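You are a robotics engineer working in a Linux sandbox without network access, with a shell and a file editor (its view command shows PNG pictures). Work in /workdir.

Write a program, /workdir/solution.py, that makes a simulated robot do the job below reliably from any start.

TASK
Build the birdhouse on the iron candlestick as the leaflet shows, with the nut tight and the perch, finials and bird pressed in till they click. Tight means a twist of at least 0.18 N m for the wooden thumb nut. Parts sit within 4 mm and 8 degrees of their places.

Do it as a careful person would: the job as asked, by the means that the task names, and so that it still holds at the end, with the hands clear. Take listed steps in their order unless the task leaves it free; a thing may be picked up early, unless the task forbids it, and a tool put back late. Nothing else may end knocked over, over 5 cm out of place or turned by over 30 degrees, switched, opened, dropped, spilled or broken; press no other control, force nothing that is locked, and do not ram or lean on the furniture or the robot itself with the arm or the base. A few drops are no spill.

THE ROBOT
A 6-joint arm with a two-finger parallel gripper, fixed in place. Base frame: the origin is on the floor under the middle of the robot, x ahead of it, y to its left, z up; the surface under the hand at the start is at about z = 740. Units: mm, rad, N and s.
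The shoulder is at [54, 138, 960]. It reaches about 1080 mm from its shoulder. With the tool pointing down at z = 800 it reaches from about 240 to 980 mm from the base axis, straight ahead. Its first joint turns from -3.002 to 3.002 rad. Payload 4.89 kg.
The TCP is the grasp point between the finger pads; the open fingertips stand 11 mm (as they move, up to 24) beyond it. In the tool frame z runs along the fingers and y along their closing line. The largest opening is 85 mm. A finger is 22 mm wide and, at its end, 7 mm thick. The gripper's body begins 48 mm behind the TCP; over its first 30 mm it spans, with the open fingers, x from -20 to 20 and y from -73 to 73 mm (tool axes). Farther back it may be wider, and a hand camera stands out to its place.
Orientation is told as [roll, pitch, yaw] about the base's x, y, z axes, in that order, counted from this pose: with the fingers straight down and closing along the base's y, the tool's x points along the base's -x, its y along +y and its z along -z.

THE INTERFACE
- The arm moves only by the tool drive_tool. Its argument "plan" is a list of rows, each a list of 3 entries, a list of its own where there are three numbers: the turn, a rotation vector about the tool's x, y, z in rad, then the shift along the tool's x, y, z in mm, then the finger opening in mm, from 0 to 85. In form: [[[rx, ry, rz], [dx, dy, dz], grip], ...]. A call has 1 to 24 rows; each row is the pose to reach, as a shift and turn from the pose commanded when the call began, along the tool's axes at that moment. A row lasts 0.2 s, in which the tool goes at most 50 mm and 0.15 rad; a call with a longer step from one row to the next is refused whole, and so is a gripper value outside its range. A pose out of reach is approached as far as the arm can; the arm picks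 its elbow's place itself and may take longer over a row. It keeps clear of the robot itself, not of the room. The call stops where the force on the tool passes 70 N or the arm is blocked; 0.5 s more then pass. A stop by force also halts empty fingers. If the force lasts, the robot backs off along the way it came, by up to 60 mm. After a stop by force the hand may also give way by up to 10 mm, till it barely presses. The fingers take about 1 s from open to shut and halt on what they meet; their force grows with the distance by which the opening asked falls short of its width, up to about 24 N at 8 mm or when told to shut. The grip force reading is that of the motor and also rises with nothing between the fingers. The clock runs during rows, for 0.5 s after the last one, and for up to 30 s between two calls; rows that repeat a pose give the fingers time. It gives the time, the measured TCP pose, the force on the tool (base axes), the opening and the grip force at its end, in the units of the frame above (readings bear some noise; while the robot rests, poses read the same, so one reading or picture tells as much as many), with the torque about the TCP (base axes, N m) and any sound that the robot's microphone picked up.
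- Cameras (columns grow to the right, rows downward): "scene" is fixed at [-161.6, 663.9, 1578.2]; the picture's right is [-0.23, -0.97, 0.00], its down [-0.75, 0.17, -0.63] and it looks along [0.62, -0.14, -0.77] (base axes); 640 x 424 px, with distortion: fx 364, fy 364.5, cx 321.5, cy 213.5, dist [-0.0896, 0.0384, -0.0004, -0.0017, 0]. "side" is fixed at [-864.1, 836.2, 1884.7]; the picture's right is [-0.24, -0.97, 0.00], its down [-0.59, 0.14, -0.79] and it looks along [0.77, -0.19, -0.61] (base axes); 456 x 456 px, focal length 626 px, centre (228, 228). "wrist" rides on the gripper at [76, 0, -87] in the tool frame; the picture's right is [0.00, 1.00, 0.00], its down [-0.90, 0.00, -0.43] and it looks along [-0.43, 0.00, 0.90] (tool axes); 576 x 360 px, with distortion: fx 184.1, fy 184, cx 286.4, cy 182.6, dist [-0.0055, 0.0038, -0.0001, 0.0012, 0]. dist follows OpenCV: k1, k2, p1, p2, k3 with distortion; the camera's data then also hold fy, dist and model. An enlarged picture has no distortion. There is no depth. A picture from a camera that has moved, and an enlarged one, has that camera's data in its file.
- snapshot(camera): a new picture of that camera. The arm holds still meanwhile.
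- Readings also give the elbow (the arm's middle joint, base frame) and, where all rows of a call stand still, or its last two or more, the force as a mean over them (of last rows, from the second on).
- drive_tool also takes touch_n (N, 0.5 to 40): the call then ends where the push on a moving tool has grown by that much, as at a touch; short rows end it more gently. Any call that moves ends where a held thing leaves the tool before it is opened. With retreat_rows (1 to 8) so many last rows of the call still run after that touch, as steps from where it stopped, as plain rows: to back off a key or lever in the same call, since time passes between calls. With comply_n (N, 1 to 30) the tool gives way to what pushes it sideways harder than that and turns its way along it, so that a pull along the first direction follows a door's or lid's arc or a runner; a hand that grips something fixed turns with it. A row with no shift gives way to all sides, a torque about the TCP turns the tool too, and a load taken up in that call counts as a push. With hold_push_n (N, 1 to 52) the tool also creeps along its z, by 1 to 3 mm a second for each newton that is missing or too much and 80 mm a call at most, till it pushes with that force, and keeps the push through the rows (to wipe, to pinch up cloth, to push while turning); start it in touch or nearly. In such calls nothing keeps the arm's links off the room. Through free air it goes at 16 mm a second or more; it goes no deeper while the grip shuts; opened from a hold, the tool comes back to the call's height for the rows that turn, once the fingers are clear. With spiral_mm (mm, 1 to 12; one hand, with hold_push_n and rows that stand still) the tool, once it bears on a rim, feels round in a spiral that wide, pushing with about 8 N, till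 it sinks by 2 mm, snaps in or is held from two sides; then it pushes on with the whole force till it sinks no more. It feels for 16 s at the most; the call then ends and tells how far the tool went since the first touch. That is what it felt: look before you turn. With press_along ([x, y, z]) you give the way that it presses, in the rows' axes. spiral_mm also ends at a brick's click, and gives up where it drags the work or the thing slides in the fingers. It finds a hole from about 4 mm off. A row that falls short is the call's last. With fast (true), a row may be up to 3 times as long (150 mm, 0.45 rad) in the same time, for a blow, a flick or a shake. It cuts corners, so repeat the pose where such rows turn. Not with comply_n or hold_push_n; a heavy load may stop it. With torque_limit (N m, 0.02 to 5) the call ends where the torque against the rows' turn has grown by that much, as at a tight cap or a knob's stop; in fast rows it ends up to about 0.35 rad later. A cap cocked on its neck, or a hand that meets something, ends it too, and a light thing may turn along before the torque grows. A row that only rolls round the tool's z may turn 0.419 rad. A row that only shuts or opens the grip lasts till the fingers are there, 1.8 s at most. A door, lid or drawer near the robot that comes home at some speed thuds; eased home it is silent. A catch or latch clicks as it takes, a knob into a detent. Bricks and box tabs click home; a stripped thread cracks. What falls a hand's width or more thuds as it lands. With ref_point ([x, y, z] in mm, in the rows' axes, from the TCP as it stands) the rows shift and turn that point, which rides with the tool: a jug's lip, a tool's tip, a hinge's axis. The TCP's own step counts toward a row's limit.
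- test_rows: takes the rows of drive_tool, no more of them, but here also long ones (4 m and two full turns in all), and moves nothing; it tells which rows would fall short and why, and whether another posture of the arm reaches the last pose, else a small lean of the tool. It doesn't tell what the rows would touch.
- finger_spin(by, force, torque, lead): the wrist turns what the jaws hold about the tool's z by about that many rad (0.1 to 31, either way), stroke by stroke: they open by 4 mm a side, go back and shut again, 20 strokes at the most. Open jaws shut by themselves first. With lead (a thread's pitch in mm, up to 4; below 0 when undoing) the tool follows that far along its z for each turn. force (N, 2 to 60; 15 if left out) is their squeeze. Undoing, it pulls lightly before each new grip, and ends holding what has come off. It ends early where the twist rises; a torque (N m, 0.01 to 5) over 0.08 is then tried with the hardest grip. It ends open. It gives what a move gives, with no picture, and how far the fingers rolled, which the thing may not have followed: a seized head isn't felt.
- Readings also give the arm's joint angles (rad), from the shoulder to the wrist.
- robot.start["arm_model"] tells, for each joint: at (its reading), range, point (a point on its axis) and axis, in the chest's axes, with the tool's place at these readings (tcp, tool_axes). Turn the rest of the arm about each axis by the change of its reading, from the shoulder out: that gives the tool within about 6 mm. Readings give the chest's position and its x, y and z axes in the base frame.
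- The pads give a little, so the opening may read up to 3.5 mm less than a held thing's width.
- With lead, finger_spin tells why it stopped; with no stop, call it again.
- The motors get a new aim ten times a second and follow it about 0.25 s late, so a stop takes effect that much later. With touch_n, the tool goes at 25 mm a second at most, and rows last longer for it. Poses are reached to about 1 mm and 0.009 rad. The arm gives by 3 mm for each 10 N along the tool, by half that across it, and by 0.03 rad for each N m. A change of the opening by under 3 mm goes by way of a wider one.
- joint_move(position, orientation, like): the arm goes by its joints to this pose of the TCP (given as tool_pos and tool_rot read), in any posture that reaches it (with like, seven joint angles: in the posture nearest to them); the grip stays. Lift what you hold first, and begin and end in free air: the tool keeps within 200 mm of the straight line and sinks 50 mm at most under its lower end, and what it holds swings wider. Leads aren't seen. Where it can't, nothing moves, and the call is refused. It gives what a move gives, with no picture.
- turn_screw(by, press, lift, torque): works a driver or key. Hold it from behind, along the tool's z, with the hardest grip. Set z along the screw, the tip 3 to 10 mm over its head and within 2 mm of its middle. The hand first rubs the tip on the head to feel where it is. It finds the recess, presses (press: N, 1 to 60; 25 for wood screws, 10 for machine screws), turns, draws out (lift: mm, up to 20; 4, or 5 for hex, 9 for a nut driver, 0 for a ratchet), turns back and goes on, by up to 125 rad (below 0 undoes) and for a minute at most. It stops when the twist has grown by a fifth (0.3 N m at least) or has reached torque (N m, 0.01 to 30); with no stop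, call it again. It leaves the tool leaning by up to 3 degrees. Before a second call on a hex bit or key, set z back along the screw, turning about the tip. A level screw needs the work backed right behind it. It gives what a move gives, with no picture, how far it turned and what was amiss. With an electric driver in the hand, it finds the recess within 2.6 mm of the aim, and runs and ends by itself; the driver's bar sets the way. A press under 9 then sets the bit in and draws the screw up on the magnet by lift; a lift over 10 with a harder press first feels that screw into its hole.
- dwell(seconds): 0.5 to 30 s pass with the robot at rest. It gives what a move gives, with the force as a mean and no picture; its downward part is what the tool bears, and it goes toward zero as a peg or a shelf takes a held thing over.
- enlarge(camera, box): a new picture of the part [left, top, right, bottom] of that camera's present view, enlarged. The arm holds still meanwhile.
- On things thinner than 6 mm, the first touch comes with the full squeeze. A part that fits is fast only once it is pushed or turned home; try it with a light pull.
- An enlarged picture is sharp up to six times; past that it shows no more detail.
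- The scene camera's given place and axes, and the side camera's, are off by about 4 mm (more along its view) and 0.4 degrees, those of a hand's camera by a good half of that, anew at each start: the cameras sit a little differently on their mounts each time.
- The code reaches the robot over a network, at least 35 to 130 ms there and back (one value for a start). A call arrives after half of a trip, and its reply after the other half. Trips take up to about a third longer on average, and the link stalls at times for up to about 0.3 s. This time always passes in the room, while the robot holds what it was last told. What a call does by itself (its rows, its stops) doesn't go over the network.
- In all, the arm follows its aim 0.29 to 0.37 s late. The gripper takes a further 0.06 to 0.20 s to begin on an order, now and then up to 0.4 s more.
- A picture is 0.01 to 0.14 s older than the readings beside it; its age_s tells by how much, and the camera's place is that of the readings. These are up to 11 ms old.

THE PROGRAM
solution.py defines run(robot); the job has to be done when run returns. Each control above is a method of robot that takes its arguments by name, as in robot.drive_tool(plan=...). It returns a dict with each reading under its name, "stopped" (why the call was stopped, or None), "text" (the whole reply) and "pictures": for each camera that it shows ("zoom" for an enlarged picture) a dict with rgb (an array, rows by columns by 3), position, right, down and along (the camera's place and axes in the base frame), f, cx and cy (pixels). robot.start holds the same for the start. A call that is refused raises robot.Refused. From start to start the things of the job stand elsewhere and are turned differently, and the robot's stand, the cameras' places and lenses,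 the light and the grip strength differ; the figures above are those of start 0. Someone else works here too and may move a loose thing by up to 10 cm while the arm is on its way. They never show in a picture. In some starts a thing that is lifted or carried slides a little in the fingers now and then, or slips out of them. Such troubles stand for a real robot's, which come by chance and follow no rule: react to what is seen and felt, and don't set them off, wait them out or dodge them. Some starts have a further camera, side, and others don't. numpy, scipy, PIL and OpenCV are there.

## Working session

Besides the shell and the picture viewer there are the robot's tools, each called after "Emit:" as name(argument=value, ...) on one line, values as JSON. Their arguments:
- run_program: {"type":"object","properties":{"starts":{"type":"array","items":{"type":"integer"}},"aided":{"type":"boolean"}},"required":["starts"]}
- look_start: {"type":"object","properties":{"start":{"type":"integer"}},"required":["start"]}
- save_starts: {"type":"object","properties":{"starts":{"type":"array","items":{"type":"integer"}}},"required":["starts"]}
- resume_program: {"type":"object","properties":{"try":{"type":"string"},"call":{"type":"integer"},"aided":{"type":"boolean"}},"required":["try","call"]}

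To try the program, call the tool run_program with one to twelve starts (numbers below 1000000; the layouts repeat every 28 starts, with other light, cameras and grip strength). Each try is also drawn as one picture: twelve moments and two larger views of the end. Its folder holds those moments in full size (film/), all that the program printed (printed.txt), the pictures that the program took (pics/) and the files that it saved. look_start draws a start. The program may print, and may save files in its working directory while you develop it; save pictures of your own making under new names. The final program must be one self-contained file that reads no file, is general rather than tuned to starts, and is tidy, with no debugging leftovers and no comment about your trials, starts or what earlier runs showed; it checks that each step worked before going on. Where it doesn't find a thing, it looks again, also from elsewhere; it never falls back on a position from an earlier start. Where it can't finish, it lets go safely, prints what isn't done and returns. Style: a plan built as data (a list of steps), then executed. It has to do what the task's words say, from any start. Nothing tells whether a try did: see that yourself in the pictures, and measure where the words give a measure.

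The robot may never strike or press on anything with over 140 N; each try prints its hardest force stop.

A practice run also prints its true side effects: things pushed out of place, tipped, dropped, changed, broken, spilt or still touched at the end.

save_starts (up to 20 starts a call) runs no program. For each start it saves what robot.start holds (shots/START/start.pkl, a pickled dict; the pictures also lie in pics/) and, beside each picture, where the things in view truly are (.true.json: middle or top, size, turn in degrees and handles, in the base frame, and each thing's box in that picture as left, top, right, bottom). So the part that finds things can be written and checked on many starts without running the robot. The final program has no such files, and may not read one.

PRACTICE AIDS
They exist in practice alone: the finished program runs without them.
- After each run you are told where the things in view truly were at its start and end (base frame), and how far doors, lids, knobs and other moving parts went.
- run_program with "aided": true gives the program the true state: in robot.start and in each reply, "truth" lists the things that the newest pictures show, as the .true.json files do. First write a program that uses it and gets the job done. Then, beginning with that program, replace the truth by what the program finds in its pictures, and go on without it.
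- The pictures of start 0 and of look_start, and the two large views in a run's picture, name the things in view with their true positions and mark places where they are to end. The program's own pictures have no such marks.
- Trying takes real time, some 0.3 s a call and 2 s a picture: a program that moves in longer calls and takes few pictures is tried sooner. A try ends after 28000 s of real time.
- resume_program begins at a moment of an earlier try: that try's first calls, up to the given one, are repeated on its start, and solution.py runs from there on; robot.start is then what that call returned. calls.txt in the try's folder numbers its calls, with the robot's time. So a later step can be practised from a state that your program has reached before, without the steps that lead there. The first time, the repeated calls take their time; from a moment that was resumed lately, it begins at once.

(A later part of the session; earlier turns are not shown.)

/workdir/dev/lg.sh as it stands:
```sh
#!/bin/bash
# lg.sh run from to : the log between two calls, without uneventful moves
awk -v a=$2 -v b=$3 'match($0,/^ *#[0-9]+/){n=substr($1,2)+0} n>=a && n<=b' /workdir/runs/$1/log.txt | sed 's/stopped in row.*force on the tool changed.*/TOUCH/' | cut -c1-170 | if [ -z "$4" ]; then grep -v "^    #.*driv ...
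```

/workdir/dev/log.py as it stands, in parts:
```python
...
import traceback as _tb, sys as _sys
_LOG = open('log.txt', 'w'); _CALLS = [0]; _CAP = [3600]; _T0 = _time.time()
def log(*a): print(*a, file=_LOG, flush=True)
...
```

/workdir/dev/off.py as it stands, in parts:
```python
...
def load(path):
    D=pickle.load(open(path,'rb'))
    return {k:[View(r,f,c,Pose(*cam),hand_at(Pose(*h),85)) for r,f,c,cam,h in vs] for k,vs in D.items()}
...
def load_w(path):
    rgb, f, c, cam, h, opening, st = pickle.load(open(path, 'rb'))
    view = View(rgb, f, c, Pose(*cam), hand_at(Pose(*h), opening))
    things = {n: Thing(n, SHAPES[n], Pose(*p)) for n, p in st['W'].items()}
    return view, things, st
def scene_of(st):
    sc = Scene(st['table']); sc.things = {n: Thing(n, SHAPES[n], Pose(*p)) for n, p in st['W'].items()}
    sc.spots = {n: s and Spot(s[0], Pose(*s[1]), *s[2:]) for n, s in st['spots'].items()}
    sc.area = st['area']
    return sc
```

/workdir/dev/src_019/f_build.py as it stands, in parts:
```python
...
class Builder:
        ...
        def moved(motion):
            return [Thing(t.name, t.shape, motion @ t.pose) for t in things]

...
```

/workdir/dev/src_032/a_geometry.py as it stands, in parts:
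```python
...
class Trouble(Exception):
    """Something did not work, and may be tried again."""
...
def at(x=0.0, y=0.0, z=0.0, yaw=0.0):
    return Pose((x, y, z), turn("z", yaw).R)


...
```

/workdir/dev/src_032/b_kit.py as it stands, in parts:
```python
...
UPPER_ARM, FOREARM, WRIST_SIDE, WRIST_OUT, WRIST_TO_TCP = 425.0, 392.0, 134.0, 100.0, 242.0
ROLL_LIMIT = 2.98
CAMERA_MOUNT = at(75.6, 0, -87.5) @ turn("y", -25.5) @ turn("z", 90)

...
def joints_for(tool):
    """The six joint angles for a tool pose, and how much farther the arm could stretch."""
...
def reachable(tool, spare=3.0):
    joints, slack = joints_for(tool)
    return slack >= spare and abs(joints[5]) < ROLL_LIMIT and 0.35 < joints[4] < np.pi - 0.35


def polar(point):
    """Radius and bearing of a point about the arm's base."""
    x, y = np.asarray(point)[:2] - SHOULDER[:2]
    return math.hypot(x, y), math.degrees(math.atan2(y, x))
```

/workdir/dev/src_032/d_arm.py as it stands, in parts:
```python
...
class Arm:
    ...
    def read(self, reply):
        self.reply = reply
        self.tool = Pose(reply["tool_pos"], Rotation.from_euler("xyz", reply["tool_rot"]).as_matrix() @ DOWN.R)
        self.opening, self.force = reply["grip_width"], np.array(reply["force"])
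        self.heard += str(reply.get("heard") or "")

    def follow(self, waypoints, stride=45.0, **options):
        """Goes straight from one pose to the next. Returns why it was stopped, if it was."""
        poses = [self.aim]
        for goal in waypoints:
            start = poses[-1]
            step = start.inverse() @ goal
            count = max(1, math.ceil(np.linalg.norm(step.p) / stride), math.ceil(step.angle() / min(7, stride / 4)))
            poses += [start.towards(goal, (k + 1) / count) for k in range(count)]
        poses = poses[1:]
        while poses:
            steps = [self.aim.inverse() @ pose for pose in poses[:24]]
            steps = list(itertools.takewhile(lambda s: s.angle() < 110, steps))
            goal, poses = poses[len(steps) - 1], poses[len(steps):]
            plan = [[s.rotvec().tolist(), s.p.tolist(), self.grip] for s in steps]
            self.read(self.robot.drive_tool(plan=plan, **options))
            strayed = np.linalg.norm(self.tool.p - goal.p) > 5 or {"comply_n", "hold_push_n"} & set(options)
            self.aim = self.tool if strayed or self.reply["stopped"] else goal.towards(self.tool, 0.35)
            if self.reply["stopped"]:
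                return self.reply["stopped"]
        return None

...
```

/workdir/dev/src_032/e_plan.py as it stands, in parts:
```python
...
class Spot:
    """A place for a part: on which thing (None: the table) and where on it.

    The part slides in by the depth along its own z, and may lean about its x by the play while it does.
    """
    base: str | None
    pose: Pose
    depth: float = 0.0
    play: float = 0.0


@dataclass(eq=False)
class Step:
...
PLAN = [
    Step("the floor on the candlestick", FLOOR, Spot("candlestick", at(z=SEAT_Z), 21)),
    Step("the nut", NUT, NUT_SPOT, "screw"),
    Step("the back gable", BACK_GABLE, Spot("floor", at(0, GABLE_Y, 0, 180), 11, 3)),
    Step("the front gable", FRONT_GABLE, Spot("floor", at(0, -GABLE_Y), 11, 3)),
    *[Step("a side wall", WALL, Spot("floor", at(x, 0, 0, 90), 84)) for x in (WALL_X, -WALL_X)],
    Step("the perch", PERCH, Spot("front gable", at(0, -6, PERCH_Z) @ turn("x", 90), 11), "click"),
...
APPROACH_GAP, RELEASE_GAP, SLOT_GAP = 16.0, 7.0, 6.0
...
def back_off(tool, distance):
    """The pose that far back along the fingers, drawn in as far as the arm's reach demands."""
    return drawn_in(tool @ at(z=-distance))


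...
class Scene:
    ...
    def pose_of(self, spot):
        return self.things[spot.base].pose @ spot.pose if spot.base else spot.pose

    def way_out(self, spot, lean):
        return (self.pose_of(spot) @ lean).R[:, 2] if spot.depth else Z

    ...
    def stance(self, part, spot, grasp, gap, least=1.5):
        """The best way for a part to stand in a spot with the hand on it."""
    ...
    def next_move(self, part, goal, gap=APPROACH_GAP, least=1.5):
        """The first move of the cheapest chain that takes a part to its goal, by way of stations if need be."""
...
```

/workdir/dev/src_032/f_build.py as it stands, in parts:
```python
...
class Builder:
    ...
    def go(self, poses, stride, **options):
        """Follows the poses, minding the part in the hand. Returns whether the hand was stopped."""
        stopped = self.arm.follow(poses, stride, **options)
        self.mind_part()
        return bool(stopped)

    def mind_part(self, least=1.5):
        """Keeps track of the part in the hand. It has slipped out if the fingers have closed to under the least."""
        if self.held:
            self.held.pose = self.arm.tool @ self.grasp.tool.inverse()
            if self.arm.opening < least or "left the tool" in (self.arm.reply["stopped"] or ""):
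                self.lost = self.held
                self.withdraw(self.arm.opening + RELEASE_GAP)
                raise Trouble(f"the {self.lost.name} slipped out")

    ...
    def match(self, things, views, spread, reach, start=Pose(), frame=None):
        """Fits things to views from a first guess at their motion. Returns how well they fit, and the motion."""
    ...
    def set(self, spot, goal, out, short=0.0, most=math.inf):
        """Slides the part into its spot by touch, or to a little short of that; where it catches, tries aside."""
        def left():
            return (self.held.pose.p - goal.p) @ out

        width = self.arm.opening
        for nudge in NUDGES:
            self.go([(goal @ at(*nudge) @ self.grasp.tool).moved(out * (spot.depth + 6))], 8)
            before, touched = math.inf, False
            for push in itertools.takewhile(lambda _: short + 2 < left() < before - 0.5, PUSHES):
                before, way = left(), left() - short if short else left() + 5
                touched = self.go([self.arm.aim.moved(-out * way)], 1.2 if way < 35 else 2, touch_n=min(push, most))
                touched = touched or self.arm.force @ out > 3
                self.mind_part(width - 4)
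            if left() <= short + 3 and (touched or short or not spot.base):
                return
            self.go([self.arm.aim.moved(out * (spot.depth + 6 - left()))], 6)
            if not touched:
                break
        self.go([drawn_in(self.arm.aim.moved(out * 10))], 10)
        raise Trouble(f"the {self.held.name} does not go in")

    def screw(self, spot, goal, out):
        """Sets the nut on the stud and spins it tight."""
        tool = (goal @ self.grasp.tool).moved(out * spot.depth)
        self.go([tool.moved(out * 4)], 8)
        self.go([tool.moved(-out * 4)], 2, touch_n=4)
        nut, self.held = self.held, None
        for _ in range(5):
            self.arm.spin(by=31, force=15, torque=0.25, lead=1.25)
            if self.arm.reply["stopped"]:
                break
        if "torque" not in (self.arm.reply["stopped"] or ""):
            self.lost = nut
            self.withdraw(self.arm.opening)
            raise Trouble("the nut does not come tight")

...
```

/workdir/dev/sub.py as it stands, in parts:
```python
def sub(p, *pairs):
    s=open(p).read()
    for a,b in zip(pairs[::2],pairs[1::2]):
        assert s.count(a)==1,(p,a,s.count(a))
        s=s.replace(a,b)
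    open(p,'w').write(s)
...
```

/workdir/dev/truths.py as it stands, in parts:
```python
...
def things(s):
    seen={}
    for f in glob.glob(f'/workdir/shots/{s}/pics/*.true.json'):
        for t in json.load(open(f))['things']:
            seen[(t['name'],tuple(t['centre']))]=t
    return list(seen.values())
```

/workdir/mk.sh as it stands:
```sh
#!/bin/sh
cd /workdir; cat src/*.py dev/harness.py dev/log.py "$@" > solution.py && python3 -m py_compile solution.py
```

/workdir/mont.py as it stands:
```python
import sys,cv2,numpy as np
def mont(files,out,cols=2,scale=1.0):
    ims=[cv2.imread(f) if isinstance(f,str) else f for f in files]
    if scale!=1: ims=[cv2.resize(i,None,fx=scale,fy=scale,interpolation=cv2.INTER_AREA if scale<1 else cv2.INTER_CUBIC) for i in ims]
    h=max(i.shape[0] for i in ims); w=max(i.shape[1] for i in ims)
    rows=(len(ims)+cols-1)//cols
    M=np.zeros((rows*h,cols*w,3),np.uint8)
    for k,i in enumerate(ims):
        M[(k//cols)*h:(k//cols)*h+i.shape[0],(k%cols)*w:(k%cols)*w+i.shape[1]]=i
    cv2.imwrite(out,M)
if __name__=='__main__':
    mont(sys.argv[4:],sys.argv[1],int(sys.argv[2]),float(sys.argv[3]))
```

```bash
cd /workdir && dev/lg.sh 033_start112 250 322 all | cut -c1-170; dev/lg.sh 033_start112 372 402 all | cut -c1-150; cat dev/res.py; cat dev/x5.py; cat dev/off.py | head -40
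```

```text
    #250 t529.4 drive 2  p[261.4, 633.2, 870.9] F[0.0, 0.1, -0.5] w15.6   
  v45 examine perch ok 0.69 | -0.1 -0.4 0.8 / -0.2 0.2 0.2
  snug 0.97 of 0.76
    #254 t535.2 drive 8  p[261.9, 634.9, 1066.9] F[0.5, 0.4, -0.1] w15.6   
    #255 t539.8 drive 19  p[520.3, 498.9, 1012.9] F[0.2, 0.6, -0.1] w15.6   
    #256 t541.7 drive 6  p[488.3, 389.0, 1066.4] F[-0.5, -0.2, -0.4] w15.6   
    #257 t543.5 drive 6  p[490.0, 388.5, 917.7] F[0.2, 0.2, 0.4] w15.6   
  v46 locate candlestick ok 0.58 0.58 | -0.7 -0.6 0.0 / 0.1 0.1 0.3
    #260 t546.4 drive 1  p[497.3, 380.3, 925.7] F[0.7, -0.2, 0.1] w15.6   
    #261 t547.6 drive 3  p[496.7, 380.3, 985.2] F[0.2, 1.0, 0.6] w15.6   
    #262 t549.5 drive 6  p[381.0, 379.0, 984.7] F[-0.4, 0.6, 0.2] w15.6   
    #263 t551.5 drive 5  p[380.6, 380.6, 884.8] F[0.9, -0.1, -0.4] w15.6   
    #264 t552.4 drive 1  p[389.1, 388.8, 873.0] F[0.0, 0.8, -0.8] w15.6   
  snug 0.58 of 0.97
    #267 t555.1 drive 1  p[382.0, 381.7, 881.4] F[-0.1, 0.7, 0.0] w15.6   
    #268 t556.7 drive 5  p[380.8, 378.7, 1002.6] F[-0.1, -0.3, -0.2] w15.6   
    #269 t559.5 drive 10  p[386.7, 387.7, 1002.5] F[0.0, 0.6, -0.4] w15.6   
    #270 t561.0 drive 4  p[389.6, 387.5, 913.2] F[-0.3, -0.3, 0.0] w15.6   
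  v48 examine perch ok 0.80 | -0.8 0.3 -1.6 / -2.1 2.5 0.5
  snug 0.83 of 0.97
    #274 t563.9 drive 4  p[388.8, 389.4, 1004.3] F[-0.2, -0.8, 0.3] w15.6   
    #275 t567.0 drive 12  p[489.8, 384.6, 1005.5] F[-0.4, 0.2, -0.1] w15.6   
    #276 t568.4 drive 4  p[488.6, 385.4, 915.7] F[-0.1, 0.3, -0.6] w15.6   
  v49 locate candlestick ok 0.60 0.60 | -0.0 -0.2 -0.1 / 0.1 0.1 0.1
    #279 t571.6 drive 3  p[489.9, 385.8, 976.5] F[0.2, 0.5, -0.7] w15.6   
    #280 t573.5 drive 6  p[381.5, 378.0, 974.8] F[0.1, -0.6, 0.8] w15.6   
    #281 t574.8 drive 4  p[382.6, 377.7, 912.2] F[0.2, 0.6, -0.5] w15.6   
    #282 t575.6 drive 2  p[385.1, 380.7, 902.8] F[0.2, -0.2, -0.6] w15.6   
  snug 0.83 of 0.83
  v50 refine candlestick ok 0.54 | 0.3 1.0 0.0 / 0.1 0.1 -0.6
  v51 refine front gable ok 0.74 | -0.3 1.0 0.4 / 0.6 0.2 -0.5
  lined up for front gable
    #289 t580.5 drive 5  p[388.5, 388.0, 890.9] F[0.0, 0.1, 0.1] w15.6   
    #290 t584.8 drive 18 {'touch_n': 5} p[399.2, 405.8, 891.5] F[-2.4, -4.0, -0.1] w15.6   
  left 20.8 0.6 3.1 / 0.4 1.4 0.1
    #291 t587.6 drive 11  p[402.1, 409.8, 898.0] F[-3.4, -5.2, 0.7] w15.6   
    #292 t589.0 drive 4  p[402.8, 411.8, 899.4] F[-3.8, -7.1, 0.9] w15.6   
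    #293 t591.3 drive 8  p[401.6, 410.1, 895.0] F[-1.4, -2.2, 0.4] w15.6   
    #294 t592.1 drive 1  p[401.8, 410.2, 894.1] F[-2.1, -2.5, 0.7] w15.6   
    #295 t593.0 drive 1  p[402.0, 411.4, 894.7] F[-3.1, -5.0, 0.3] w15.6   
    #296 t595.6 drive 10  p[389.5, 387.7, 891.5] F[-0.1, 0.3, -0.6] w15.6   
  !! click Trouble the perch does not click
    #297 t597.0 drive 1  p[382.4, 381.1, 899.9] F[-0.4, -0.3, -0.8] w15.6   
    #298 t598.5 drive 4  p[378.4, 376.9, 989.0] F[1.1, 0.5, -0.3] w15.6   
    #299 t601.4 drive 11  p[388.5, 388.6, 990.7] F[-0.3, -0.1, -0.2] w15.6   
    #300 t602.6 drive 3  p[388.9, 387.4, 931.0] F[-0.5, 1.0, 0.1] w15.6   
  v53 examine perch ok 0.78 | -0.0 -0.3 0.1 / -0.5 -0.0 -0.6
  snug 0.85 of 0.83
    #304 t605.6 drive 4  p[387.2, 386.9, 1021.5] F[0.1, -0.1, 0.1] w15.6   
    #305 t608.6 drive 12  p[489.4, 386.9, 1021.1] F[0.7, -0.2, 0.0] w15.6   
    #306 t610.3 drive 5  p[489.7, 385.9, 914.4] F[-0.1, 0.4, -0.7] w15.6   
  v54 locate candlestick ok 0.65 0.65 | -0.6 1.5 -0.0 / 0.0 0.0 0.6
    #309 t613.6 drive 3  p[488.6, 386.8, 974.6] F[-0.1, -0.7, 0.4] w15.6   
    #310 t615.4 drive 6  p[382.5, 379.4, 974.3] F[-0.8, 0.3, 0.3] w15.6   
    #311 t616.7 drive 4  p[383.2, 380.8, 915.2] F[0.2, 0.7, -0.3] w15.6   
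    #312 t617.5 drive 2  p[384.9, 384.7, 905.1] F[1.2, -1.0, 0.6] w15.6   
  snug 0.81 of 0.85
  v55 refine candlestick ok 0.65 | 0.4 0.9 -0.1 / 0.1 -0.0 -0.5
  v56 refine front gable ok 0.79 | 0.1 0.1 0.2 / -0.4 -0.2 0.4
  lined up for front gable
    #319 t622.5 drive 5  p[389.9, 390.5, 892.1] F[0.3, 0.5, -0.4] w15.6   
    #320 t626.7 drive 18 {'touch_n': 5} p[399.2, 407.9, 893.0] F[-0.5, -1.8, 1.6] w15.6   
  left 22.4 1.8 3.9 / -0.0 0.7 -0.7
    #321 t629.4 drive 10  p[402.5, 413.5, 897.5] F[-0.3, -0.7, 0.3] w15.6   
    #322 t630.2 drive 1  p[403.1, 414.7, 897.8] F[-0.1, -0.5, 0.3] w15.6   
    #374 t695.6 drive 1  p[110.5, 708.2, 809.0] F[0.2, 0.1, 0.1] w15.5   
    #375 t697.2 drive 5  p[109.5, 708.4, 832.0] F[-0.3, -0.7, 0.2] w15.5   
    #376 t698.5 drive 3  p[109.9, 707.4, 902.4] F[0.4, 0.4, -0.2] w15.5   
    #377 t700.4 drive 6  p[261.5, 632.7, 902.1] F[0.8, 0.3, 0.1] w15.5   
    #378 t701.4 drive 2  p[261.9, 633.0, 871.3] F[0.9, 0.8, 0.1] w15.5   
  v65 examine perch ok 0.72 | -0.0 0.2 0.3 / 0.4 0.4 0.5
  snug 0.98 of 0.76
    #382 t707.6 drive 8  p[263.0, 634.0, 1066.0] F[0.3, -0.3, -0.4] w15.5   
    #383 t712.4 drive 20  p[521.0, 497.7, 1012.7] F[-0.1, -0.2, -0.4] w15.5   
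    #384 t714.2 drive 6  p[488.7, 391.2, 1065.5] F[0.5, -0.5, -0.4] w15.5   
    #385 t716.1 drive 6  p[490.1, 391.4, 915.9] F[-0.1, -0.4, -0.5] w15.5   
  v66 locate candlestick ok 0.59 0.59 | -0.1 -0.6 0.0 / -0.0 0.0 0.3
    #388 t719.0 drive 1  p[498.4, 383.1, 923.6] F[0.1, 0.3, -0.8] w15.5   
    #389 t720.4 drive 3  p[499.3, 382.7, 984.1] F[0.0, 0.8, 1.1] w15.5   
    #390 t722.3 drive 6  p[381.5, 383.3, 985.1] F[0.0, -0.9, 0.2] w15.5   
    #391 t724.2 drive 5  p[382.9, 384.4, 879.0] F[0.2, -0.6, 0.4] w15.5   
    #392 t725.0 drive 1  p[390.9, 391.3, 871.3] F[-1.2, 0.1, 0.1] w15.5   
  snug 0.98 of 0.98
  v67 refine candlestick ok 0.59 | 0.5 1.0 0.1 / 0.1 0.0 -0.4
  v68 refine front gable ok 0.88 | 0.0 -0.2 0.1 / -0.1 -0.1 -0.1
  lined up for front gable
    #399 t729.8 drive 2  p[393.6, 397.4, 871.1] F[0.0, -0.8, 0.0] w15.5   
    #400 t733.0 drive 13 {'touch_n': 5} p[401.3, 410.6, 871.4] F[-0.2, -0.8, -0.7] w15.5   
  left -0.2 -0.6 2.6 / 0.1 0.2 0.2
    #401 t735.7 drive 10  p[402.2, 414.7, 876.5] F[-1.0, -0.4, -0.4] w15.5   
    #402 t736.5 drive 1  p[403.9, 415.7, 876.7] F[-0.6, -0.7, -1.1] w15.5  snap 


# ---- resume helper
def resumed(robot, trial, state):
    start = int(trial.split('start')[1])
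    st = _pk.load(open(f'/workdir/runs/{trial}/{state}', 'rb'))
    st = st[-1] if isinstance(st, tuple) else st
    pics = _pk.load(open(f'/workdir/shots/{start}/start.pkl', 'rb'))['pictures'] if _os.path.exists(f'/workdir/shots/{start}') else _pk.load(open(f'/workdir/runs/{trial}/pics.pkl', 'rb'))
    spy = Spy(robot); spy.start = dict(robot.start, pictures=pics)
    b = Builder(spy); restore(b, st)
    b.arm.aim = b.arm.tool
    if b.held: b.held.pose = b.arm.tool @ b.grasp.tool.inverse()
    return b
def run(robot):
    try: experiment(robot)
    except (Trouble, Failure) as e: print('GAVE UP', e)
    except Exception: print(_tb.format_exc()[-900:])
    print('calls', _CALLS[0], 'real %.0f' % (_time.time() - _T0))


def experiment(robot):
    b = resumed(robot, '030_start84', 'step15_877.pkl')
    for step in PLAN[15:]: b.do(step)
    b.inspect(); b.stand_clear(); print('built', len(b.built))
import glob,sys,pickle
sys.path.insert(0,'/workdir')
for f in sorted(glob.glob('/workdir/src/*.py'))+['/workdir/dev/harness.py']: exec(compile(open(f).read(),f,'exec'))
from mont import mont
def load(path):
    D=pickle.load(open(path,'rb'))
    return {k:[View(r,f,c,Pose(*cam),hand_at(Pose(*h),85)) for r,f,c,cam,h in vs] for k,vs in D.items()}
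def old(p):
    T=Pose(*p['tool']); return View(p['rgb'],p['f'],(p['cx']-.5,p['cy']-.5),T@CAMERA_MOUNT,hand_at(T,p['w']))

class _B: pass
SHAPES = {n: s for g in GROUPS for n, s, p in g}
def load_w(path):
    rgb, f, c, cam, h, opening, st = pickle.load(open(path, 'rb'))
    view = View(rgb, f, c, Pose(*cam), hand_at(Pose(*h), opening))
    things = {n: Thing(n, SHAPES[n], Pose(*p)) for n, p in st['W'].items()}
    return view, things, st
def scene_of(st):
    sc = Scene(st['table']); sc.things = {n: Thing(n, SHAPES[n], Pose(*p)) for n, p in st['W'].items()}
    sc.spots = {n: s and Spot(s[0], Pose(*s[1]), *s[2:]) for n, s in st['spots'].items()}
    sc.area = st['area']
    return sc
```

```bash
cd /workdir/runs/033_start112 && python3 ../../mont.py ../../pics/m.png 3 0.7 v046* v047* v048* v049* v050* v051* v055* v056* v068*
```

```text
(no output)
```

View /workdir/pics/m.png

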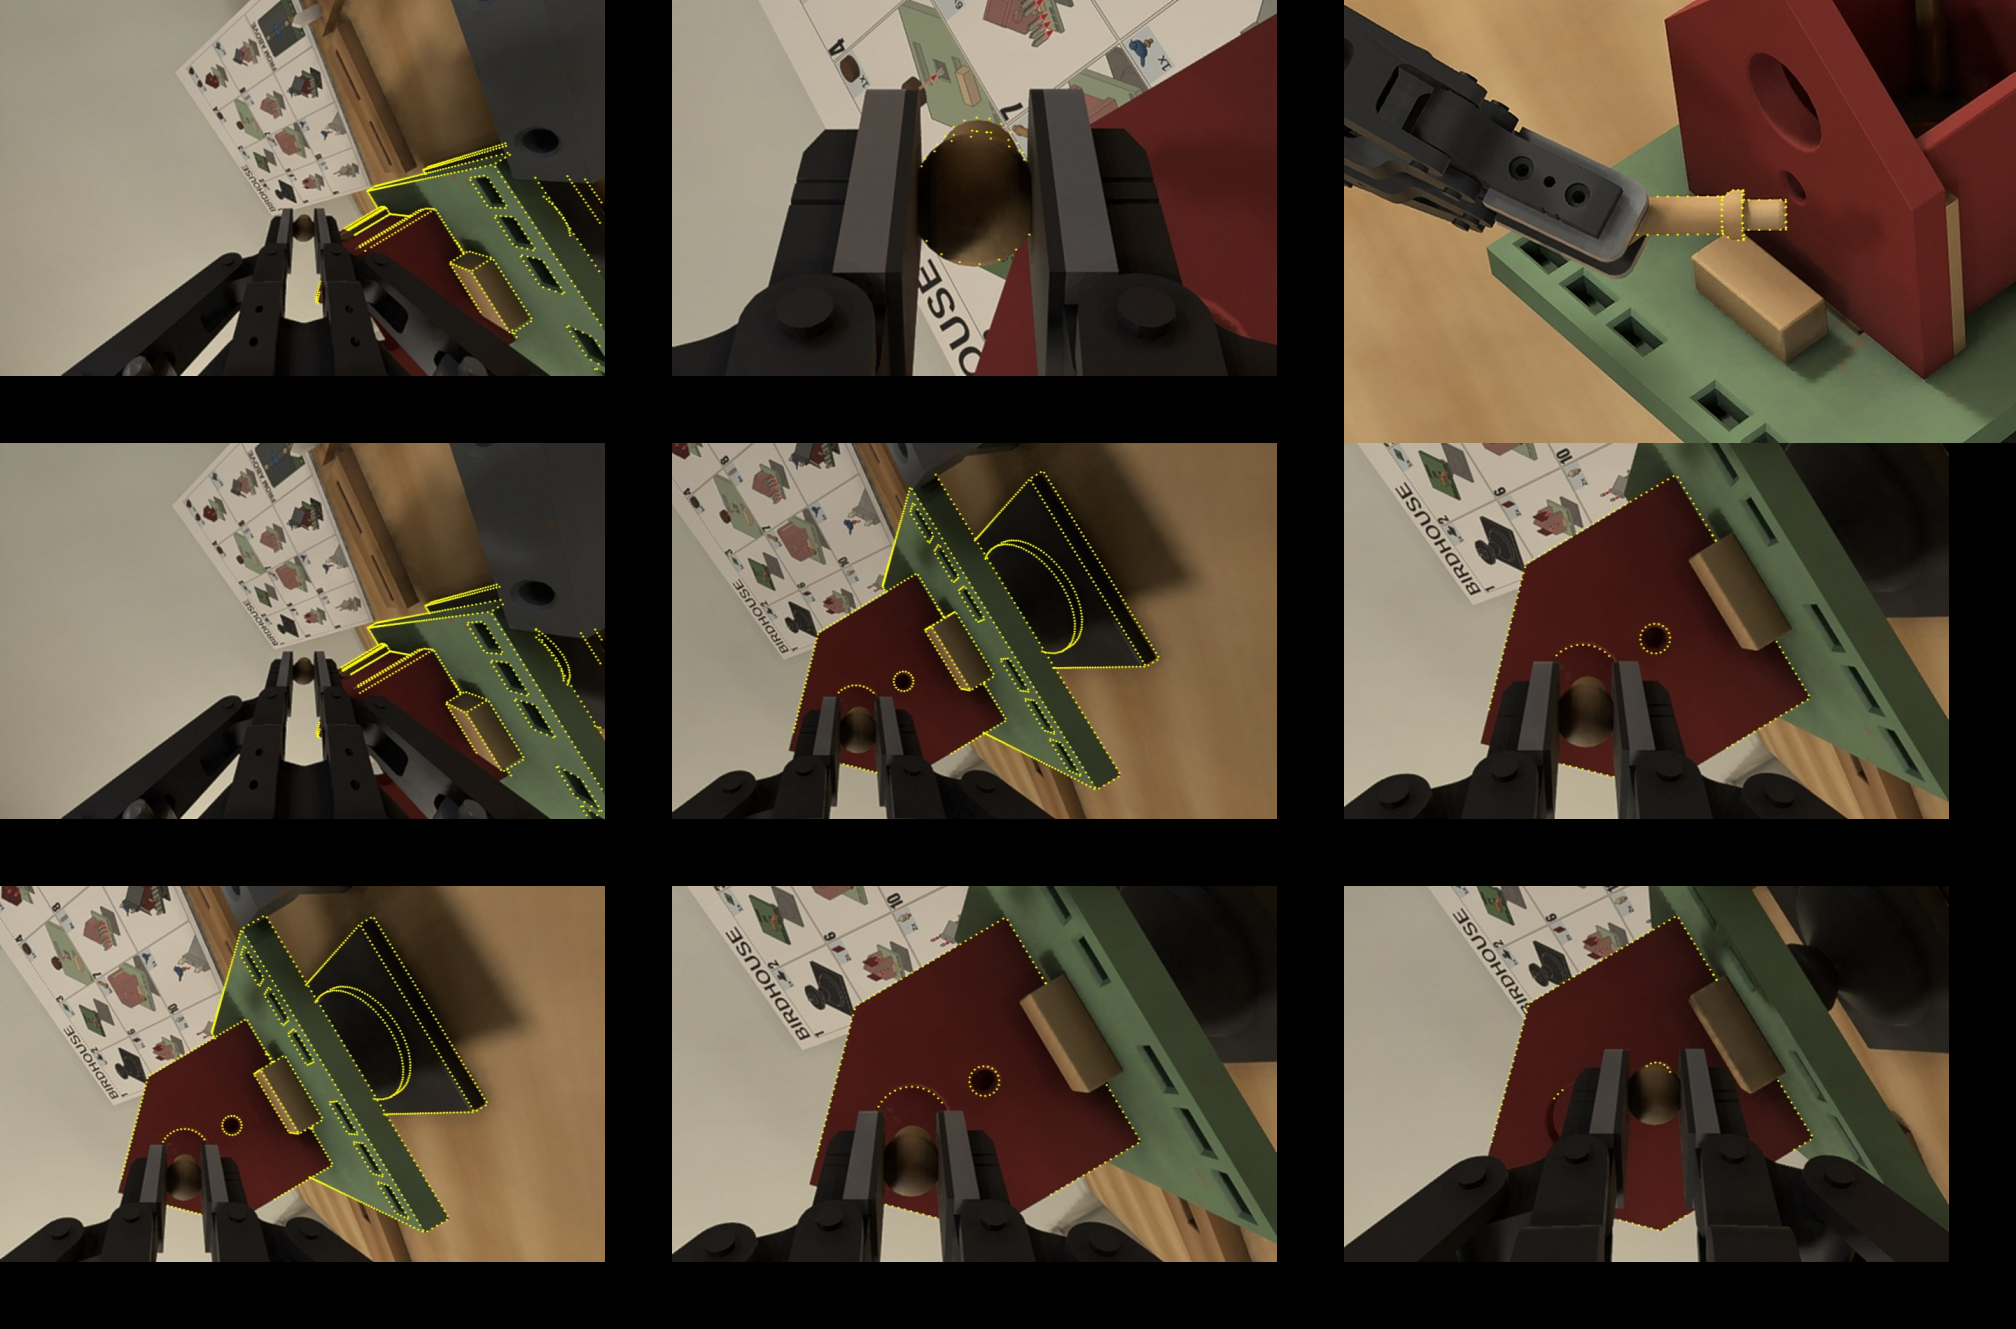

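```bash
cd /workdir && ls runs/033_start112/w0[23]*.pkl | tr '\n' ' '; cat > /tmp/j1.py <<'E'
exec(open('/workdir/dev/off.py').read())
import glob
for f in sorted(glob.glob('/workdir/runs/033_start112/w0[23]*.pkl')):
    n=int(f[-8:-4])
    if 250<n<400:
        v,th,st=load_w(f)
        j,s=joints_for(v.hand.pose)
        print(n, v.hand.pose.p.round(1), np.round(j,2), round(s), 'z',v.hand.pose.R[:,2].round(2),'x',v.hand.pose.R[:,0].round(2))
S=pickle.load(open('/workdir/shots/0/start.pkl','rb'))
print(S['arm_model'])
print(S.keys())
E
python3 /tmp/j1.py
grep -l "short" runs/03*/log.txt | head; python3 - <<'E'
import glob,re
# 'left' lines with big lateral error across all runs
for f in sorted(glob.glob('/workdir/runs/0[23]*/log.txt')):
    for l in open(f):
        m=re.match(r'  left (\S+) (\S+) (\S+) /',l)
        if m and max(abs(float(m[1])),abs(float(m[2])))>4: print(f.split('/')[-2], l.strip())
E
```

```text
runs/033_start112/w0201.pkl runs/033_start112/w0206.pkl runs/033_start112/w0210.pkl runs/033_start112/w0216.pkl runs/033_start112/w0223.pkl runs/033_start112/w0227.pkl runs/033_start112/w0229.pkl runs/033_start112/w0236.pkl runs/033_start112/w0241.pkl runs/033_start112/w0245.pkl runs/033_start112/w0252.pkl runs/033_start112/w0259.pkl runs/033_start112/w0266.pkl runs/033_start112/w0272.pkl runs/033_start112/w0278.pkl runs/033_start112/w0284.pkl runs/033_start112/w0286.pkl runs/033_start112/w0288.pkl runs/033_start112/w0302.pkl runs/033_start112/w0308.pkl runs/033_start112/w0314.pkl runs/033_start112/w0316.pkl runs/033_start112/w0318.pkl runs/033_start112/w0346.pkl runs/033_start112/w0353.pkl runs/033_start112/w0357.pkl runs/033_start112/w0359.pkl runs/033_start112/w0365.pkl runs/033_start112/w0369.pkl runs/033_start112/w0373.pkl runs/033_start112/w0380.pkl runs/033_start112/w0387.pkl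 runs/033_start112/w0394.pkl runs/033_start112/w0396.pkl runs/033_start112/w0398.pkl 252 [261.3 633.1 871. ] [0.92 0.68 1.35 1.65 1.21 0.72] 180 z [-0.49 -0.06 -0.87] x [-0.86 -0.11  0.5 ]
259 [490.  388.4 918. ] [ 0.42  0.74  2.38  4.43  1.38 -1.16] 511 z [ 0.79  0.56 -0.25] x [ 0.42 -0.8  -0.43]
266 [389.3 388.8 873.3] [ 0.58  0.93  2.5   4.74  1.53 -1.12] 557 z [ 0.79  0.57 -0.25] x [ 0.43 -0.79 -0.43]
272 [389.6 387.5 913.4] [ 1.01  0.74  2.25  4.06  2.6  -0.66] 463 z [ 0.97 -0.07 -0.25] x [-0.18 -0.88 -0.44]
278 [488.7 385.4 916.3] [ 0.37  0.78  2.38  4.51  1.29 -1.14] 512 z [ 0.77  0.6  -0.21] x [ 0.46 -0.76 -0.46]
284 [385.  380.6 902.8] [ 0.52  0.86  2.56  4.76  1.43 -1.11] 579 z [ 0.77  0.6  -0.22] x [ 0.46 -0.76 -0.46]
286 [385.  380.6 902.8] [ 0.52  0.86  2.56  4.76  1.43 -1.11] 579 z [ 0.77  0.6  -0.22] x [ 0.46 -0.76 -0.46]
288 [385.  380.6 902.8] [ 0.52  0.86  2.56  4.76  1.43 -1.11] 579 z [ 0.77  0.6  -0.22] x [ 0.46 -0.76 -0.46]
302 [388.9 387.4 931.4] [ 1.01  0.71  2.26  4.11  2.58 -0.71] 467 z [ 0.97 -0.04 -0.22] x [-0.14 -0.88 -0.46]
308 [489.7 385.9 914.5] [ 0.38  0.8   2.37  4.53  1.3  -1.13] 508 z [ 0.78  0.6  -0.2 ] x [ 0.46 -0.75 -0.47]
314 [384.9 384.6 905.1] [ 0.54  0.86  2.55  4.76  1.45 -1.11] 575 z [ 0.77  0.6  -0.21] x [ 0.47 -0.76 -0.46]
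316 [384.9 384.6 905.1] [ 0.54  0.86  2.55  4.76  1.45 -1.11] 575 z [ 0.77  0.6  -0.21] x [ 0.47 -0.76 -0.46]
318 [384.9 384.6 905.1] [ 0.54  0.86  2.55  4.76  1.45 -1.11] 575 z [ 0.77  0.6  -0.21] x [ 0.47 -0.76 -0.46]
346 [389.2 388.2 931.6] [ 1.    0.72  2.26  4.13  2.57 -0.72] 467 z [ 0.97 -0.03 -0.22] x [-0.13 -0.88 -0.46]
353 [210.2 710.2 881.1] [1.02 0.7  1.32 1.83 1.11 1.2 ] 171 z [-0.47  0.08 -0.88] x [-0.86  0.2   0.47]
357 [108.2 708.1 835.3] [1.15 0.7  1.48 2.05 1.09 1.34] 214 z [-0.47  0.08 -0.88] x [-0.86  0.2   0.47]
359 [108.2 708.  835.2] [1.15 0.7  1.48 2.05 1.09 1.34] 214 z [-0.47  0.08 -0.88] x [-0.86  0.2   0.47]
365 [138.6 703.3 866. ] [1.11 0.66 1.44 1.95 1.1  1.28] 203 z [-0.47  0.08 -0.88] x [-0.86  0.19  0.47]
369 [142.4 700.7 863.8] [1.09 0.66 1.47 1.98 1.06 1.27] 211 z [-0.49  0.11 -0.86] x [-0.84  0.19  0.5 ]
373 [110.5 708.2 809. ] [1.13 0.73 1.51 2.12 1.06 1.32] 222 z [-0.49  0.11 -0.86] x [-0.84  0.19  0.5 ]
380 [261.9 632.9 871.5] [0.92 0.68 1.34 1.63 1.2  0.72] 177 z [-0.5  -0.07 -0.86] x [-0.85 -0.11  0.51]
387 [490.  391.3 915.9] [ 0.43  0.76  2.37  4.45  1.4  -1.13] 507 z [ 0.8   0.56 -0.24] x [ 0.41 -0.79 -0.45]
394 [390.9 391.2 871.5] [ 0.59  0.95  2.48  4.76  1.55 -1.09] 550 z [ 0.79  0.56 -0.24] x [ 0.42 -0.79 -0.45]
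396 [390.9 391.2 871.5] [ 0.59  0.95  2.48  4.76  1.55 -1.09] 550 z [ 0.79  0.56 -0.24] x [ 0.42 -0.79 -0.45]
398 [390.9 391.2 871.5] [ 0.59  0.95  2.48  4.76  1.55 -1.09] 550 z [ 0.79  0.56 -0.24] x [ 0.42 -0.79 -0.45]
{'at': [0.04555, 0.01868, 0.0, 1.83068, 1.84865, 1.56783, 0.04485], 'range': [[-2.96706, 2.96706], [-1.65806, 1.95477], [0.0, 0.0], [0.03491, 2.86234], [-1.15192, 4.76475], [-2.96706, 2.96706], [-3.05433, 3.05433]], 'point': [[60.0, 0.0, 0.0], [53.7, 137.9, 0.0], [53.7, 137.9, 0.0], [67.6, 7.4, 424.9], [444.1, 24.5, 317.2], [438.3, 151.4, 317.2], [538.1, 156.3, 217.1]], 'axis': [[0.0, 0.0, 1.0], [-0.0456, 0.999, 0.0], [0.0, 0.0, 0.0], [-0.0456, 0.999, 0.0], [0.0456, -0.999, 0.0], [-0.999, -0.0456, 0.0006], [-0.0007, 0.0029, -1.0]], 'slides': [False, False, False, False, False, False, False], 'tcp': [538.0, 156.7, 75.1], 'tool_axes': [[-1.0, -0.0008, 0.0007], [-0.0008, 1.0, 0.0029], [-0.0007, 0.0029, -1.0]]}
dict_keys(['stopped', 'text', 'time_s', 'tool_pos', 'tool_rot', 'force', 'torque', 'grip_width', 'gripper_force', 'joint angles', 'elbow', 'chest position', 'chest axes', 'pictures', 'arm_model'])
027_start37 left -0.1 -5.0 0.8 / -0.1 0.1 -0.1
033_start112 left 20.8 0.6 3.1 / 0.4 1.4 0.1
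033_start112 left 22.4 1.8 3.9 / -0.0 0.7 -0.7
```

```bash
cd /workdir && cat > /tmp/e1.py <<'E'
exec(open('dev/sub.py').read())
sub('src/b_kit.py', '''ROLL_LIMIT = 2.98
''', '''JOINT_LOW, JOINT_HIGH = np.array([(-2.9, -1.6, 0, -1.1, 0.35, -2.98), (2.9, 1.9, 2.8, 4.68, 2.79, 2.98)])
''', '''    return slack >= spare and abs(joints[5]) < ROLL_LIMIT and 0.35 < joints[4] < np.pi - 0.35
''', '''    return slack >= spare and ((JOINT_LOW <= joints) & (joints <= JOINT_HIGH)).all()
''')
sub('src/e_plan.py', '''    The part slides in by the depth along its own z, and may lean about its x by the play while it does.
''', '''    The part slides in by the depth along its own z, and may lean about its x by the play while it does. Over the
    last stretch it is guided, so that it may be let go there and sinks home by itself.
''', '''    play: float = 0.0

''', '''    play: float = 0.0
    guided: float = 3.0

''', '''Spot("floor", at(x, 0, 0, 90), 84))''', '''Spot("floor", at(x, 0, 0, 90), 84, guided=45))''')
sub('src/f_build.py', '''            self.go([(goal @ at(*nudge) @ self.grasp.tool).moved(out * (spot.depth + 6))], 8)
            before, touched = math.inf, False
''', '''            self.move_to((goal @ at(*nudge) @ self.grasp.tool).moved(out * (spot.depth + 6)))
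            before, touched = math.inf, False
''', '''            if left() <= short + 3 and''', '''            if left() <= short + spot.guided and''',
'''        self.go([tool.moved(out * 4)], 8)
        self.go([tool.moved(-out * 4)], 2, touch_n=4)''', '''        self.move_to(tool.moved(out * 4))
        self.go([tool.moved(-out * 4)], 2, touch_n=4)''',
'''    def mind_part(self, least=1.5):''', '''    def move_to(self, goal):
        """Takes the hand a short way, straight to a pose, and makes sure that it gets there."""
        for _ in range(3):
            self.go([goal], 8)
            if math.dist(self.arm.tool.p, goal.p) < 4:
                return
        raise Trouble("the arm falls short")

    def mind_part(self, least=1.5):''')
sub('src/d_arm.py', '''            self.read(self.robot.drive_tool(plan=plan, **options))
            strayed''', '''            try:
                self.read(self.robot.drive_tool(plan=plan, **options))
            except self.robot.Refused as refusal:
                return f"refused: {refusal}"
            strayed''')
E
python3 /tmp/e1.py && diff -r dev/src_032 src; cat > /tmp/j2.py <<'E'
exec(open('/workdir/dev/off.py').read())
import glob, multiprocessing as mp
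def job(f):
    global JOINT_HIGH
    st=pickle.load(open(f,'rb')); k=int(f.split('step')[1][:2]); step=PLAN[k]; out=[]
    for high in (9.0,4.68):
        JOINT_HIGH[3]=high
        sc=scene_of(st); sc.spots={**sc.spots}
        part=sc.things['perch']
        m=sc.next_move(part, step.spot)
        if not m: out.append('NONE'); continue
        s=sc.stance(part, m.spot, m.grasp, RELEASE_GAP, 0.3)
        tool=sc.pose_of(m.spot)@s.lean@s.same@m.grasp.tool
        hover=tool.moved(sc.way_out(m.spot,s.lean)*25)
        out.append('%s cost %.1f pitch %.2f hover %.2f back %.2f z %s x2 %.2f'%(m.spot.base,m.cost,joints_for(tool)[0][3],joints_for(hover)[0][3],joints_for(back_off(tool,65))[0][3],tool.R[2,2].round(2),tool.R[2,0]))
    return f.split('/')[-2], round(polar(sc.things['candlestick'].pose.p)[0]), out
fs=sorted(glob.glob('/workdir/runs/0[23][039]_*/step06_*.pkl'))
fs=[f for f in fs if f.split('/')[-2][:3] in('029','030','033')]
with mp.Pool(8) as p:
    for n,r,o in p.map(job,fs): print(n,r,o[0], '' if o[0]==o[1] else '\n      ==> '+o[1])
E
nproc; time python3 /tmp/j2.py
```

```text
diff -r dev/src_032/b_kit.py src/b_kit.py
114c114
< ROLL_LIMIT = 2.98
---
> JOINT_LOW, JOINT_HIGH = np.array([(-2.9, -1.6, 0, -1.1, 0.35, -2.98), (2.9, 1.9, 2.8, 4.68, 2.79, 2.98)])
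188c188
<     return slack >= spare and abs(joints[5]) < ROLL_LIMIT and 0.35 < joints[4] < np.pi - 0.35
---
>     return slack >= spare and ((JOINT_LOW <= joints) & (joints <= JOINT_HIGH)).all()
diff -r dev/src_032/d_arm.py src/d_arm.py
34c34,37
<             self.read(self.robot.drive_tool(plan=plan, **options))
---
>             try:
>                 self.read(self.robot.drive_tool(plan=plan, **options))
>             except self.robot.Refused as refusal:
>                 return f"refused: {refusal}"
diff -r dev/src_032/e_plan.py src/e_plan.py
7c7,8
<     The part slides in by the depth along its own z, and may lean about its x by the play while it does.
---
>     The part slides in by the depth along its own z, and may lean about its x by the play while it does. Over the
>     last stretch it is guided, so that it may be let go there and sinks home by itself.
12a14
>     guided: float = 3.0
29c31
<     *[Step("a side wall", WALL, Spot("floor", at(x, 0, 0, 90), 84)) for x in (WALL_X, -WALL_X)],
---
>     *[Step("a side wall", WALL, Spot("floor", at(x, 0, 0, 90), 84, guided=45)) for x in (WALL_X, -WALL_X)],
diff -r dev/src_032/f_build.py src/f_build.py
31a32,39
>     def move_to(self, goal):
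>         """Takes the hand a short way, straight to a pose, and makes sure that it gets there."""
>         for _ in range(3):
>             self.go([goal], 8)
>             if math.dist(self.arm.tool.p, goal.p) < 4:
>                 return
>         raise Trouble("the arm falls short")
> 
458c466
<             self.go([(goal @ at(*nudge) @ self.grasp.tool).moved(out * (spot.depth + 6))], 8)
---
>             self.move_to((goal @ at(*nudge) @ self.grasp.tool).moved(out * (spot.depth + 6)))
465c473
<             if left() <= short + 3 and (touched or short or not spot.base):
---
>             if left() <= short + spot.guided and (touched or short or not spot.base):
476c484
<         self.go([tool.moved(out * 4)], 8)
---
>         self.move_to(tool.moved(out * 4))
2
029_start57 851 front gable cost 1.5 pitch 4.06 hover 4.10 back 4.16 z -0.26 x2 -0.43 
029_start58 808 front gable cost 1.6 pitch 4.13 hover 4.18 back 4.21 z -0.25 x2 -0.43 
029_start59 745 front gable cost 1.6 pitch 4.26 hover 4.32 back 4.34 z -0.25 x2 -0.43 
029_start60 782 front gable cost 1.7 pitch 4.24 hover 4.30 back 4.36 z -0.25 x2 -0.43 
029_start61 787 front gable cost 1.5 pitch 4.22 hover 4.27 back 4.32 z -0.25 x2 -0.43 
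029_start62 724 front gable cost 1.4 pitch 4.38 hover 4.43 back 4.51 z -0.25 x2 -0.43 
029_start63 665 front gable cost 1.5 pitch 4.50 hover 4.54 back 4.63 z -0.25 x2 -0.43 
029_start64 883 front gable cost 1.5 pitch 4.00 hover 4.05 back 4.09 z -0.25 x2 -0.43 
029_start65 857 front gable cost 1.5 pitch 4.07 hover 4.12 back 4.18 z -0.25 x2 0.44 
029_start66 825 front gable cost 1.5 pitch 4.12 hover 4.16 back 4.23 z -0.25 x2 -0.43 
029_start67 761 front gable cost 1.5 pitch 4.26 hover 4.32 back 4.37 z -0.26 x2 -0.43 
029_start68 809 front gable cost 1.6 pitch 4.16 hover 4.22 back 4.26 z -0.25 x2 -0.43 
030_start24 790 front gable cost 1.5 pitch 4.15 hover 4.20 back 4.22 z -0.25 x2 -0.44 
030_start25 725 front gable cost 1.7 pitch 4.27 hover 4.33 back 4.32 z -0.25 x2 -0.43 
030_start26 841 front gable cost 1.5 pitch 4.01 hover 4.06 back 4.07 z -0.25 x2 -0.44 
030_start27 641 front gable cost 1.6 pitch 4.57 hover 4.65 back 4.68 z -0.25 x2 -0.43 
030_start69 837 front gable cost 1.6 pitch 4.03 hover 4.05 back 4.11 z -0.25 x2 0.43 
030_start84 629 front gable cost 1.6 pitch 4.65 hover 4.74 back 4.81 z -0.25 x2 -0.43 
      ==> front gable cost 1.7 pitch 4.33 hover 4.41 back 4.42 z -0.43 x2 0.75
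030_start85 852 front gable cost 1.5 pitch 4.07 hover 4.11 back 4.17 z -0.25 x2 -0.43 
030_start86 807 front gable cost 1.5 pitch 4.13 hover 4.18 back 4.21 z -0.25 x2 -0.43 
030_start87 746 front gable cost 1.7 pitch 4.27 hover 4.33 back 4.35 z -0.25 x2 -0.44 
030_start88 783 front gable cost 1.6 pitch 4.25 hover 4.30 back 4.36 z -0.25 x2 -0.43 
030_start89 788 front gable cost 1.6 pitch 4.20 hover 4.26 back 4.29 z -0.25 x2 -0.44 
030_start90 724 front gable cost 1.4 pitch 4.37 hover 4.41 back 4.49 z -0.25 x2 -0.43 
033_start112 628 front gable cost 1.6 pitch 4.66 hover 4.75 back 4.83 z -0.25 x2 -0.43 
      ==> front gable cost 1.7 pitch 4.34 hover 4.42 back 4.43 z -0.43 x2 0.75
033_start113 851 front gable cost 1.6 pitch 4.07 hover 4.10 back 4.17 z -0.25 x2 -0.43 
033_start114 807 front gable cost 1.7 pitch 4.14 hover 4.19 back 4.22 z -0.25 x2 -0.43 
033_start115 745 front gable cost 1.8 pitch 4.27 hover 4.33 back 4.35 z -0.25 x2 -0.43 
033_start116 782 front gable cost 1.6 pitch 4.25 hover 4.30 back 4.36 z -0.25 x2 -0.43 
033_start91 665 front gable cost 1.5 pitch 4.49 hover 4.54 back 4.63 z -0.25 x2 -0.43 
033_start92 883 front gable cost 1.4 pitch 4.00 hover 4.05 back 4.10 z -0.25 x2 -0.43 
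033_start93 858 front gable cost 1.5 pitch 4.07 hover 4.11 back 4.18 z -0.25 x2 0.44 
033_start94 824 front gable cost 1.7 pitch 4.13 hover 4.16 back 4.23 z -0.25 x2 -0.43 
033_start95 761 front gable cost 1.5 pitch 4.27 hover 4.33 back 4.38 z -0.25 x2 -0.43 
033_start96 810 front gable cost 1.6 pitch 4.16 hover 4.22 back 4.27 z -0.25 x2 -0.43 
033_start97 837 front gable cost 1.6 pitch 4.02 hover 4.05 back 4.11 z -0.25 x2 0.43 
real	0m6.512s
user	0m12.195s
sys	0m0.219s
```

```bash
cd /workdir && grep -n -B14 "left -0.1 -5.0" runs/027_start37/log.txt | cut -c1-150; python3 - <<'E'
import glob,re,numpy as np
v=[]
for f in sorted(glob.glob('/workdir/runs/0[23][039]_*/log.txt')):
    if f.split('/')[-2][:3] in('029','030','033'):
        for l in open(f):
            m=re.match(r'  left (\S+) (\S+) (\S+) /',l)
            if m: v.append((np.hypot(float(m[1]),float(m[2])),float(m[3]),f.split('/')[-2]))
a=np.array([x[0] for x in v]); print(len(a),np.percentile(a,[50,90,99]),sorted(v)[-8:])
E
```

```text
1178-    #1326 t2381.2 drive 1  p[363.6, 699.7, 774.9] F[1.1, -0.1, 0.2] w15.3   
1179-    #1327 t2382.5 drive 3  p[364.6, 699.7, 787.5] F[1.2, -0.5, -0.3] w15.3   
1180-    #1328 t2383.7 drive 2  p[363.5, 701.7, 827.7] F[0.1, 0.2, -0.4] w15.3   
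1181-    #1329 t2387.0 drive 13  p[362.6, 697.1, 827.2] F[-0.3, -0.1, 0.6] w15.3   
1182-  v307 examine bird ok 0.92 | -0.3 1.0 -0.5 / 0.1 1.4 -0.3
1183-  snug 0.85 of 0.94
1184-    #1333 t2391.2 drive 9  p[362.5, 699.1, 1037.0] F[0.6, -0.7, 0.5] w15.3   
1185-    #1334 t2396.7 drive 24  p[502.2, 545.1, 1043.2] F[0.2, 0.1, -0.5] w15.3   
1186-    #1335 t2399.8 drive 12  p[538.5, 456.3, 1038.2] F[0.1, -0.2, -0.2] w15.3   
1187-    #1336 t2402.5 drive 10  p[539.4, 457.2, 790.1] F[0.5, -1.1, -0.3] w15.3   
1188-  snug 0.81 of 0.85
1189-  lined up for None
1190-    #1339 t2404.9 drive 2  p[539.8, 457.4, 782.3] F[0.4, 0.2, 1.0] w15.3   
1191-    #1340 t2407.6 drive 10 {'touch_n': 5} p[538.5, 457.0, 770.7] F[1.3, 1.1, 2.5] w14.6   
1192:  left -0.1 -5.0 0.8 / -0.1 0.1 -0.1
730 [0.56568542 1.20041595 2.30679242] [(np.float64(2.308679276123039), 0.2, '029_start63'), (np.float64(2.4413111231467406), 1.7, '030_start84'), (np.float64(2.5238858928247927), 0.9, '029_start62'), (np.float64(2.6076809620810595), 1.2, '029_start59'), (np.float64(2.785677655436824), 3.0, '030_start26'), (np.float64(2.82842712474619), 4.0, '029_start57'), (np.float64(20.808652046684813), 3.1, '033_start112'), (np.float64(22.47220505424423), 3.9, '033_start112')]
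```

```bash
cd /workdir && sed -i 's/_CAP = \[3600\]/_CAP = [4500]/' dev/log.py && cp -r src dev/src_034 && ./mk.sh && cat src/*.py | awk 'length>120'
```

```text
(no output)
```

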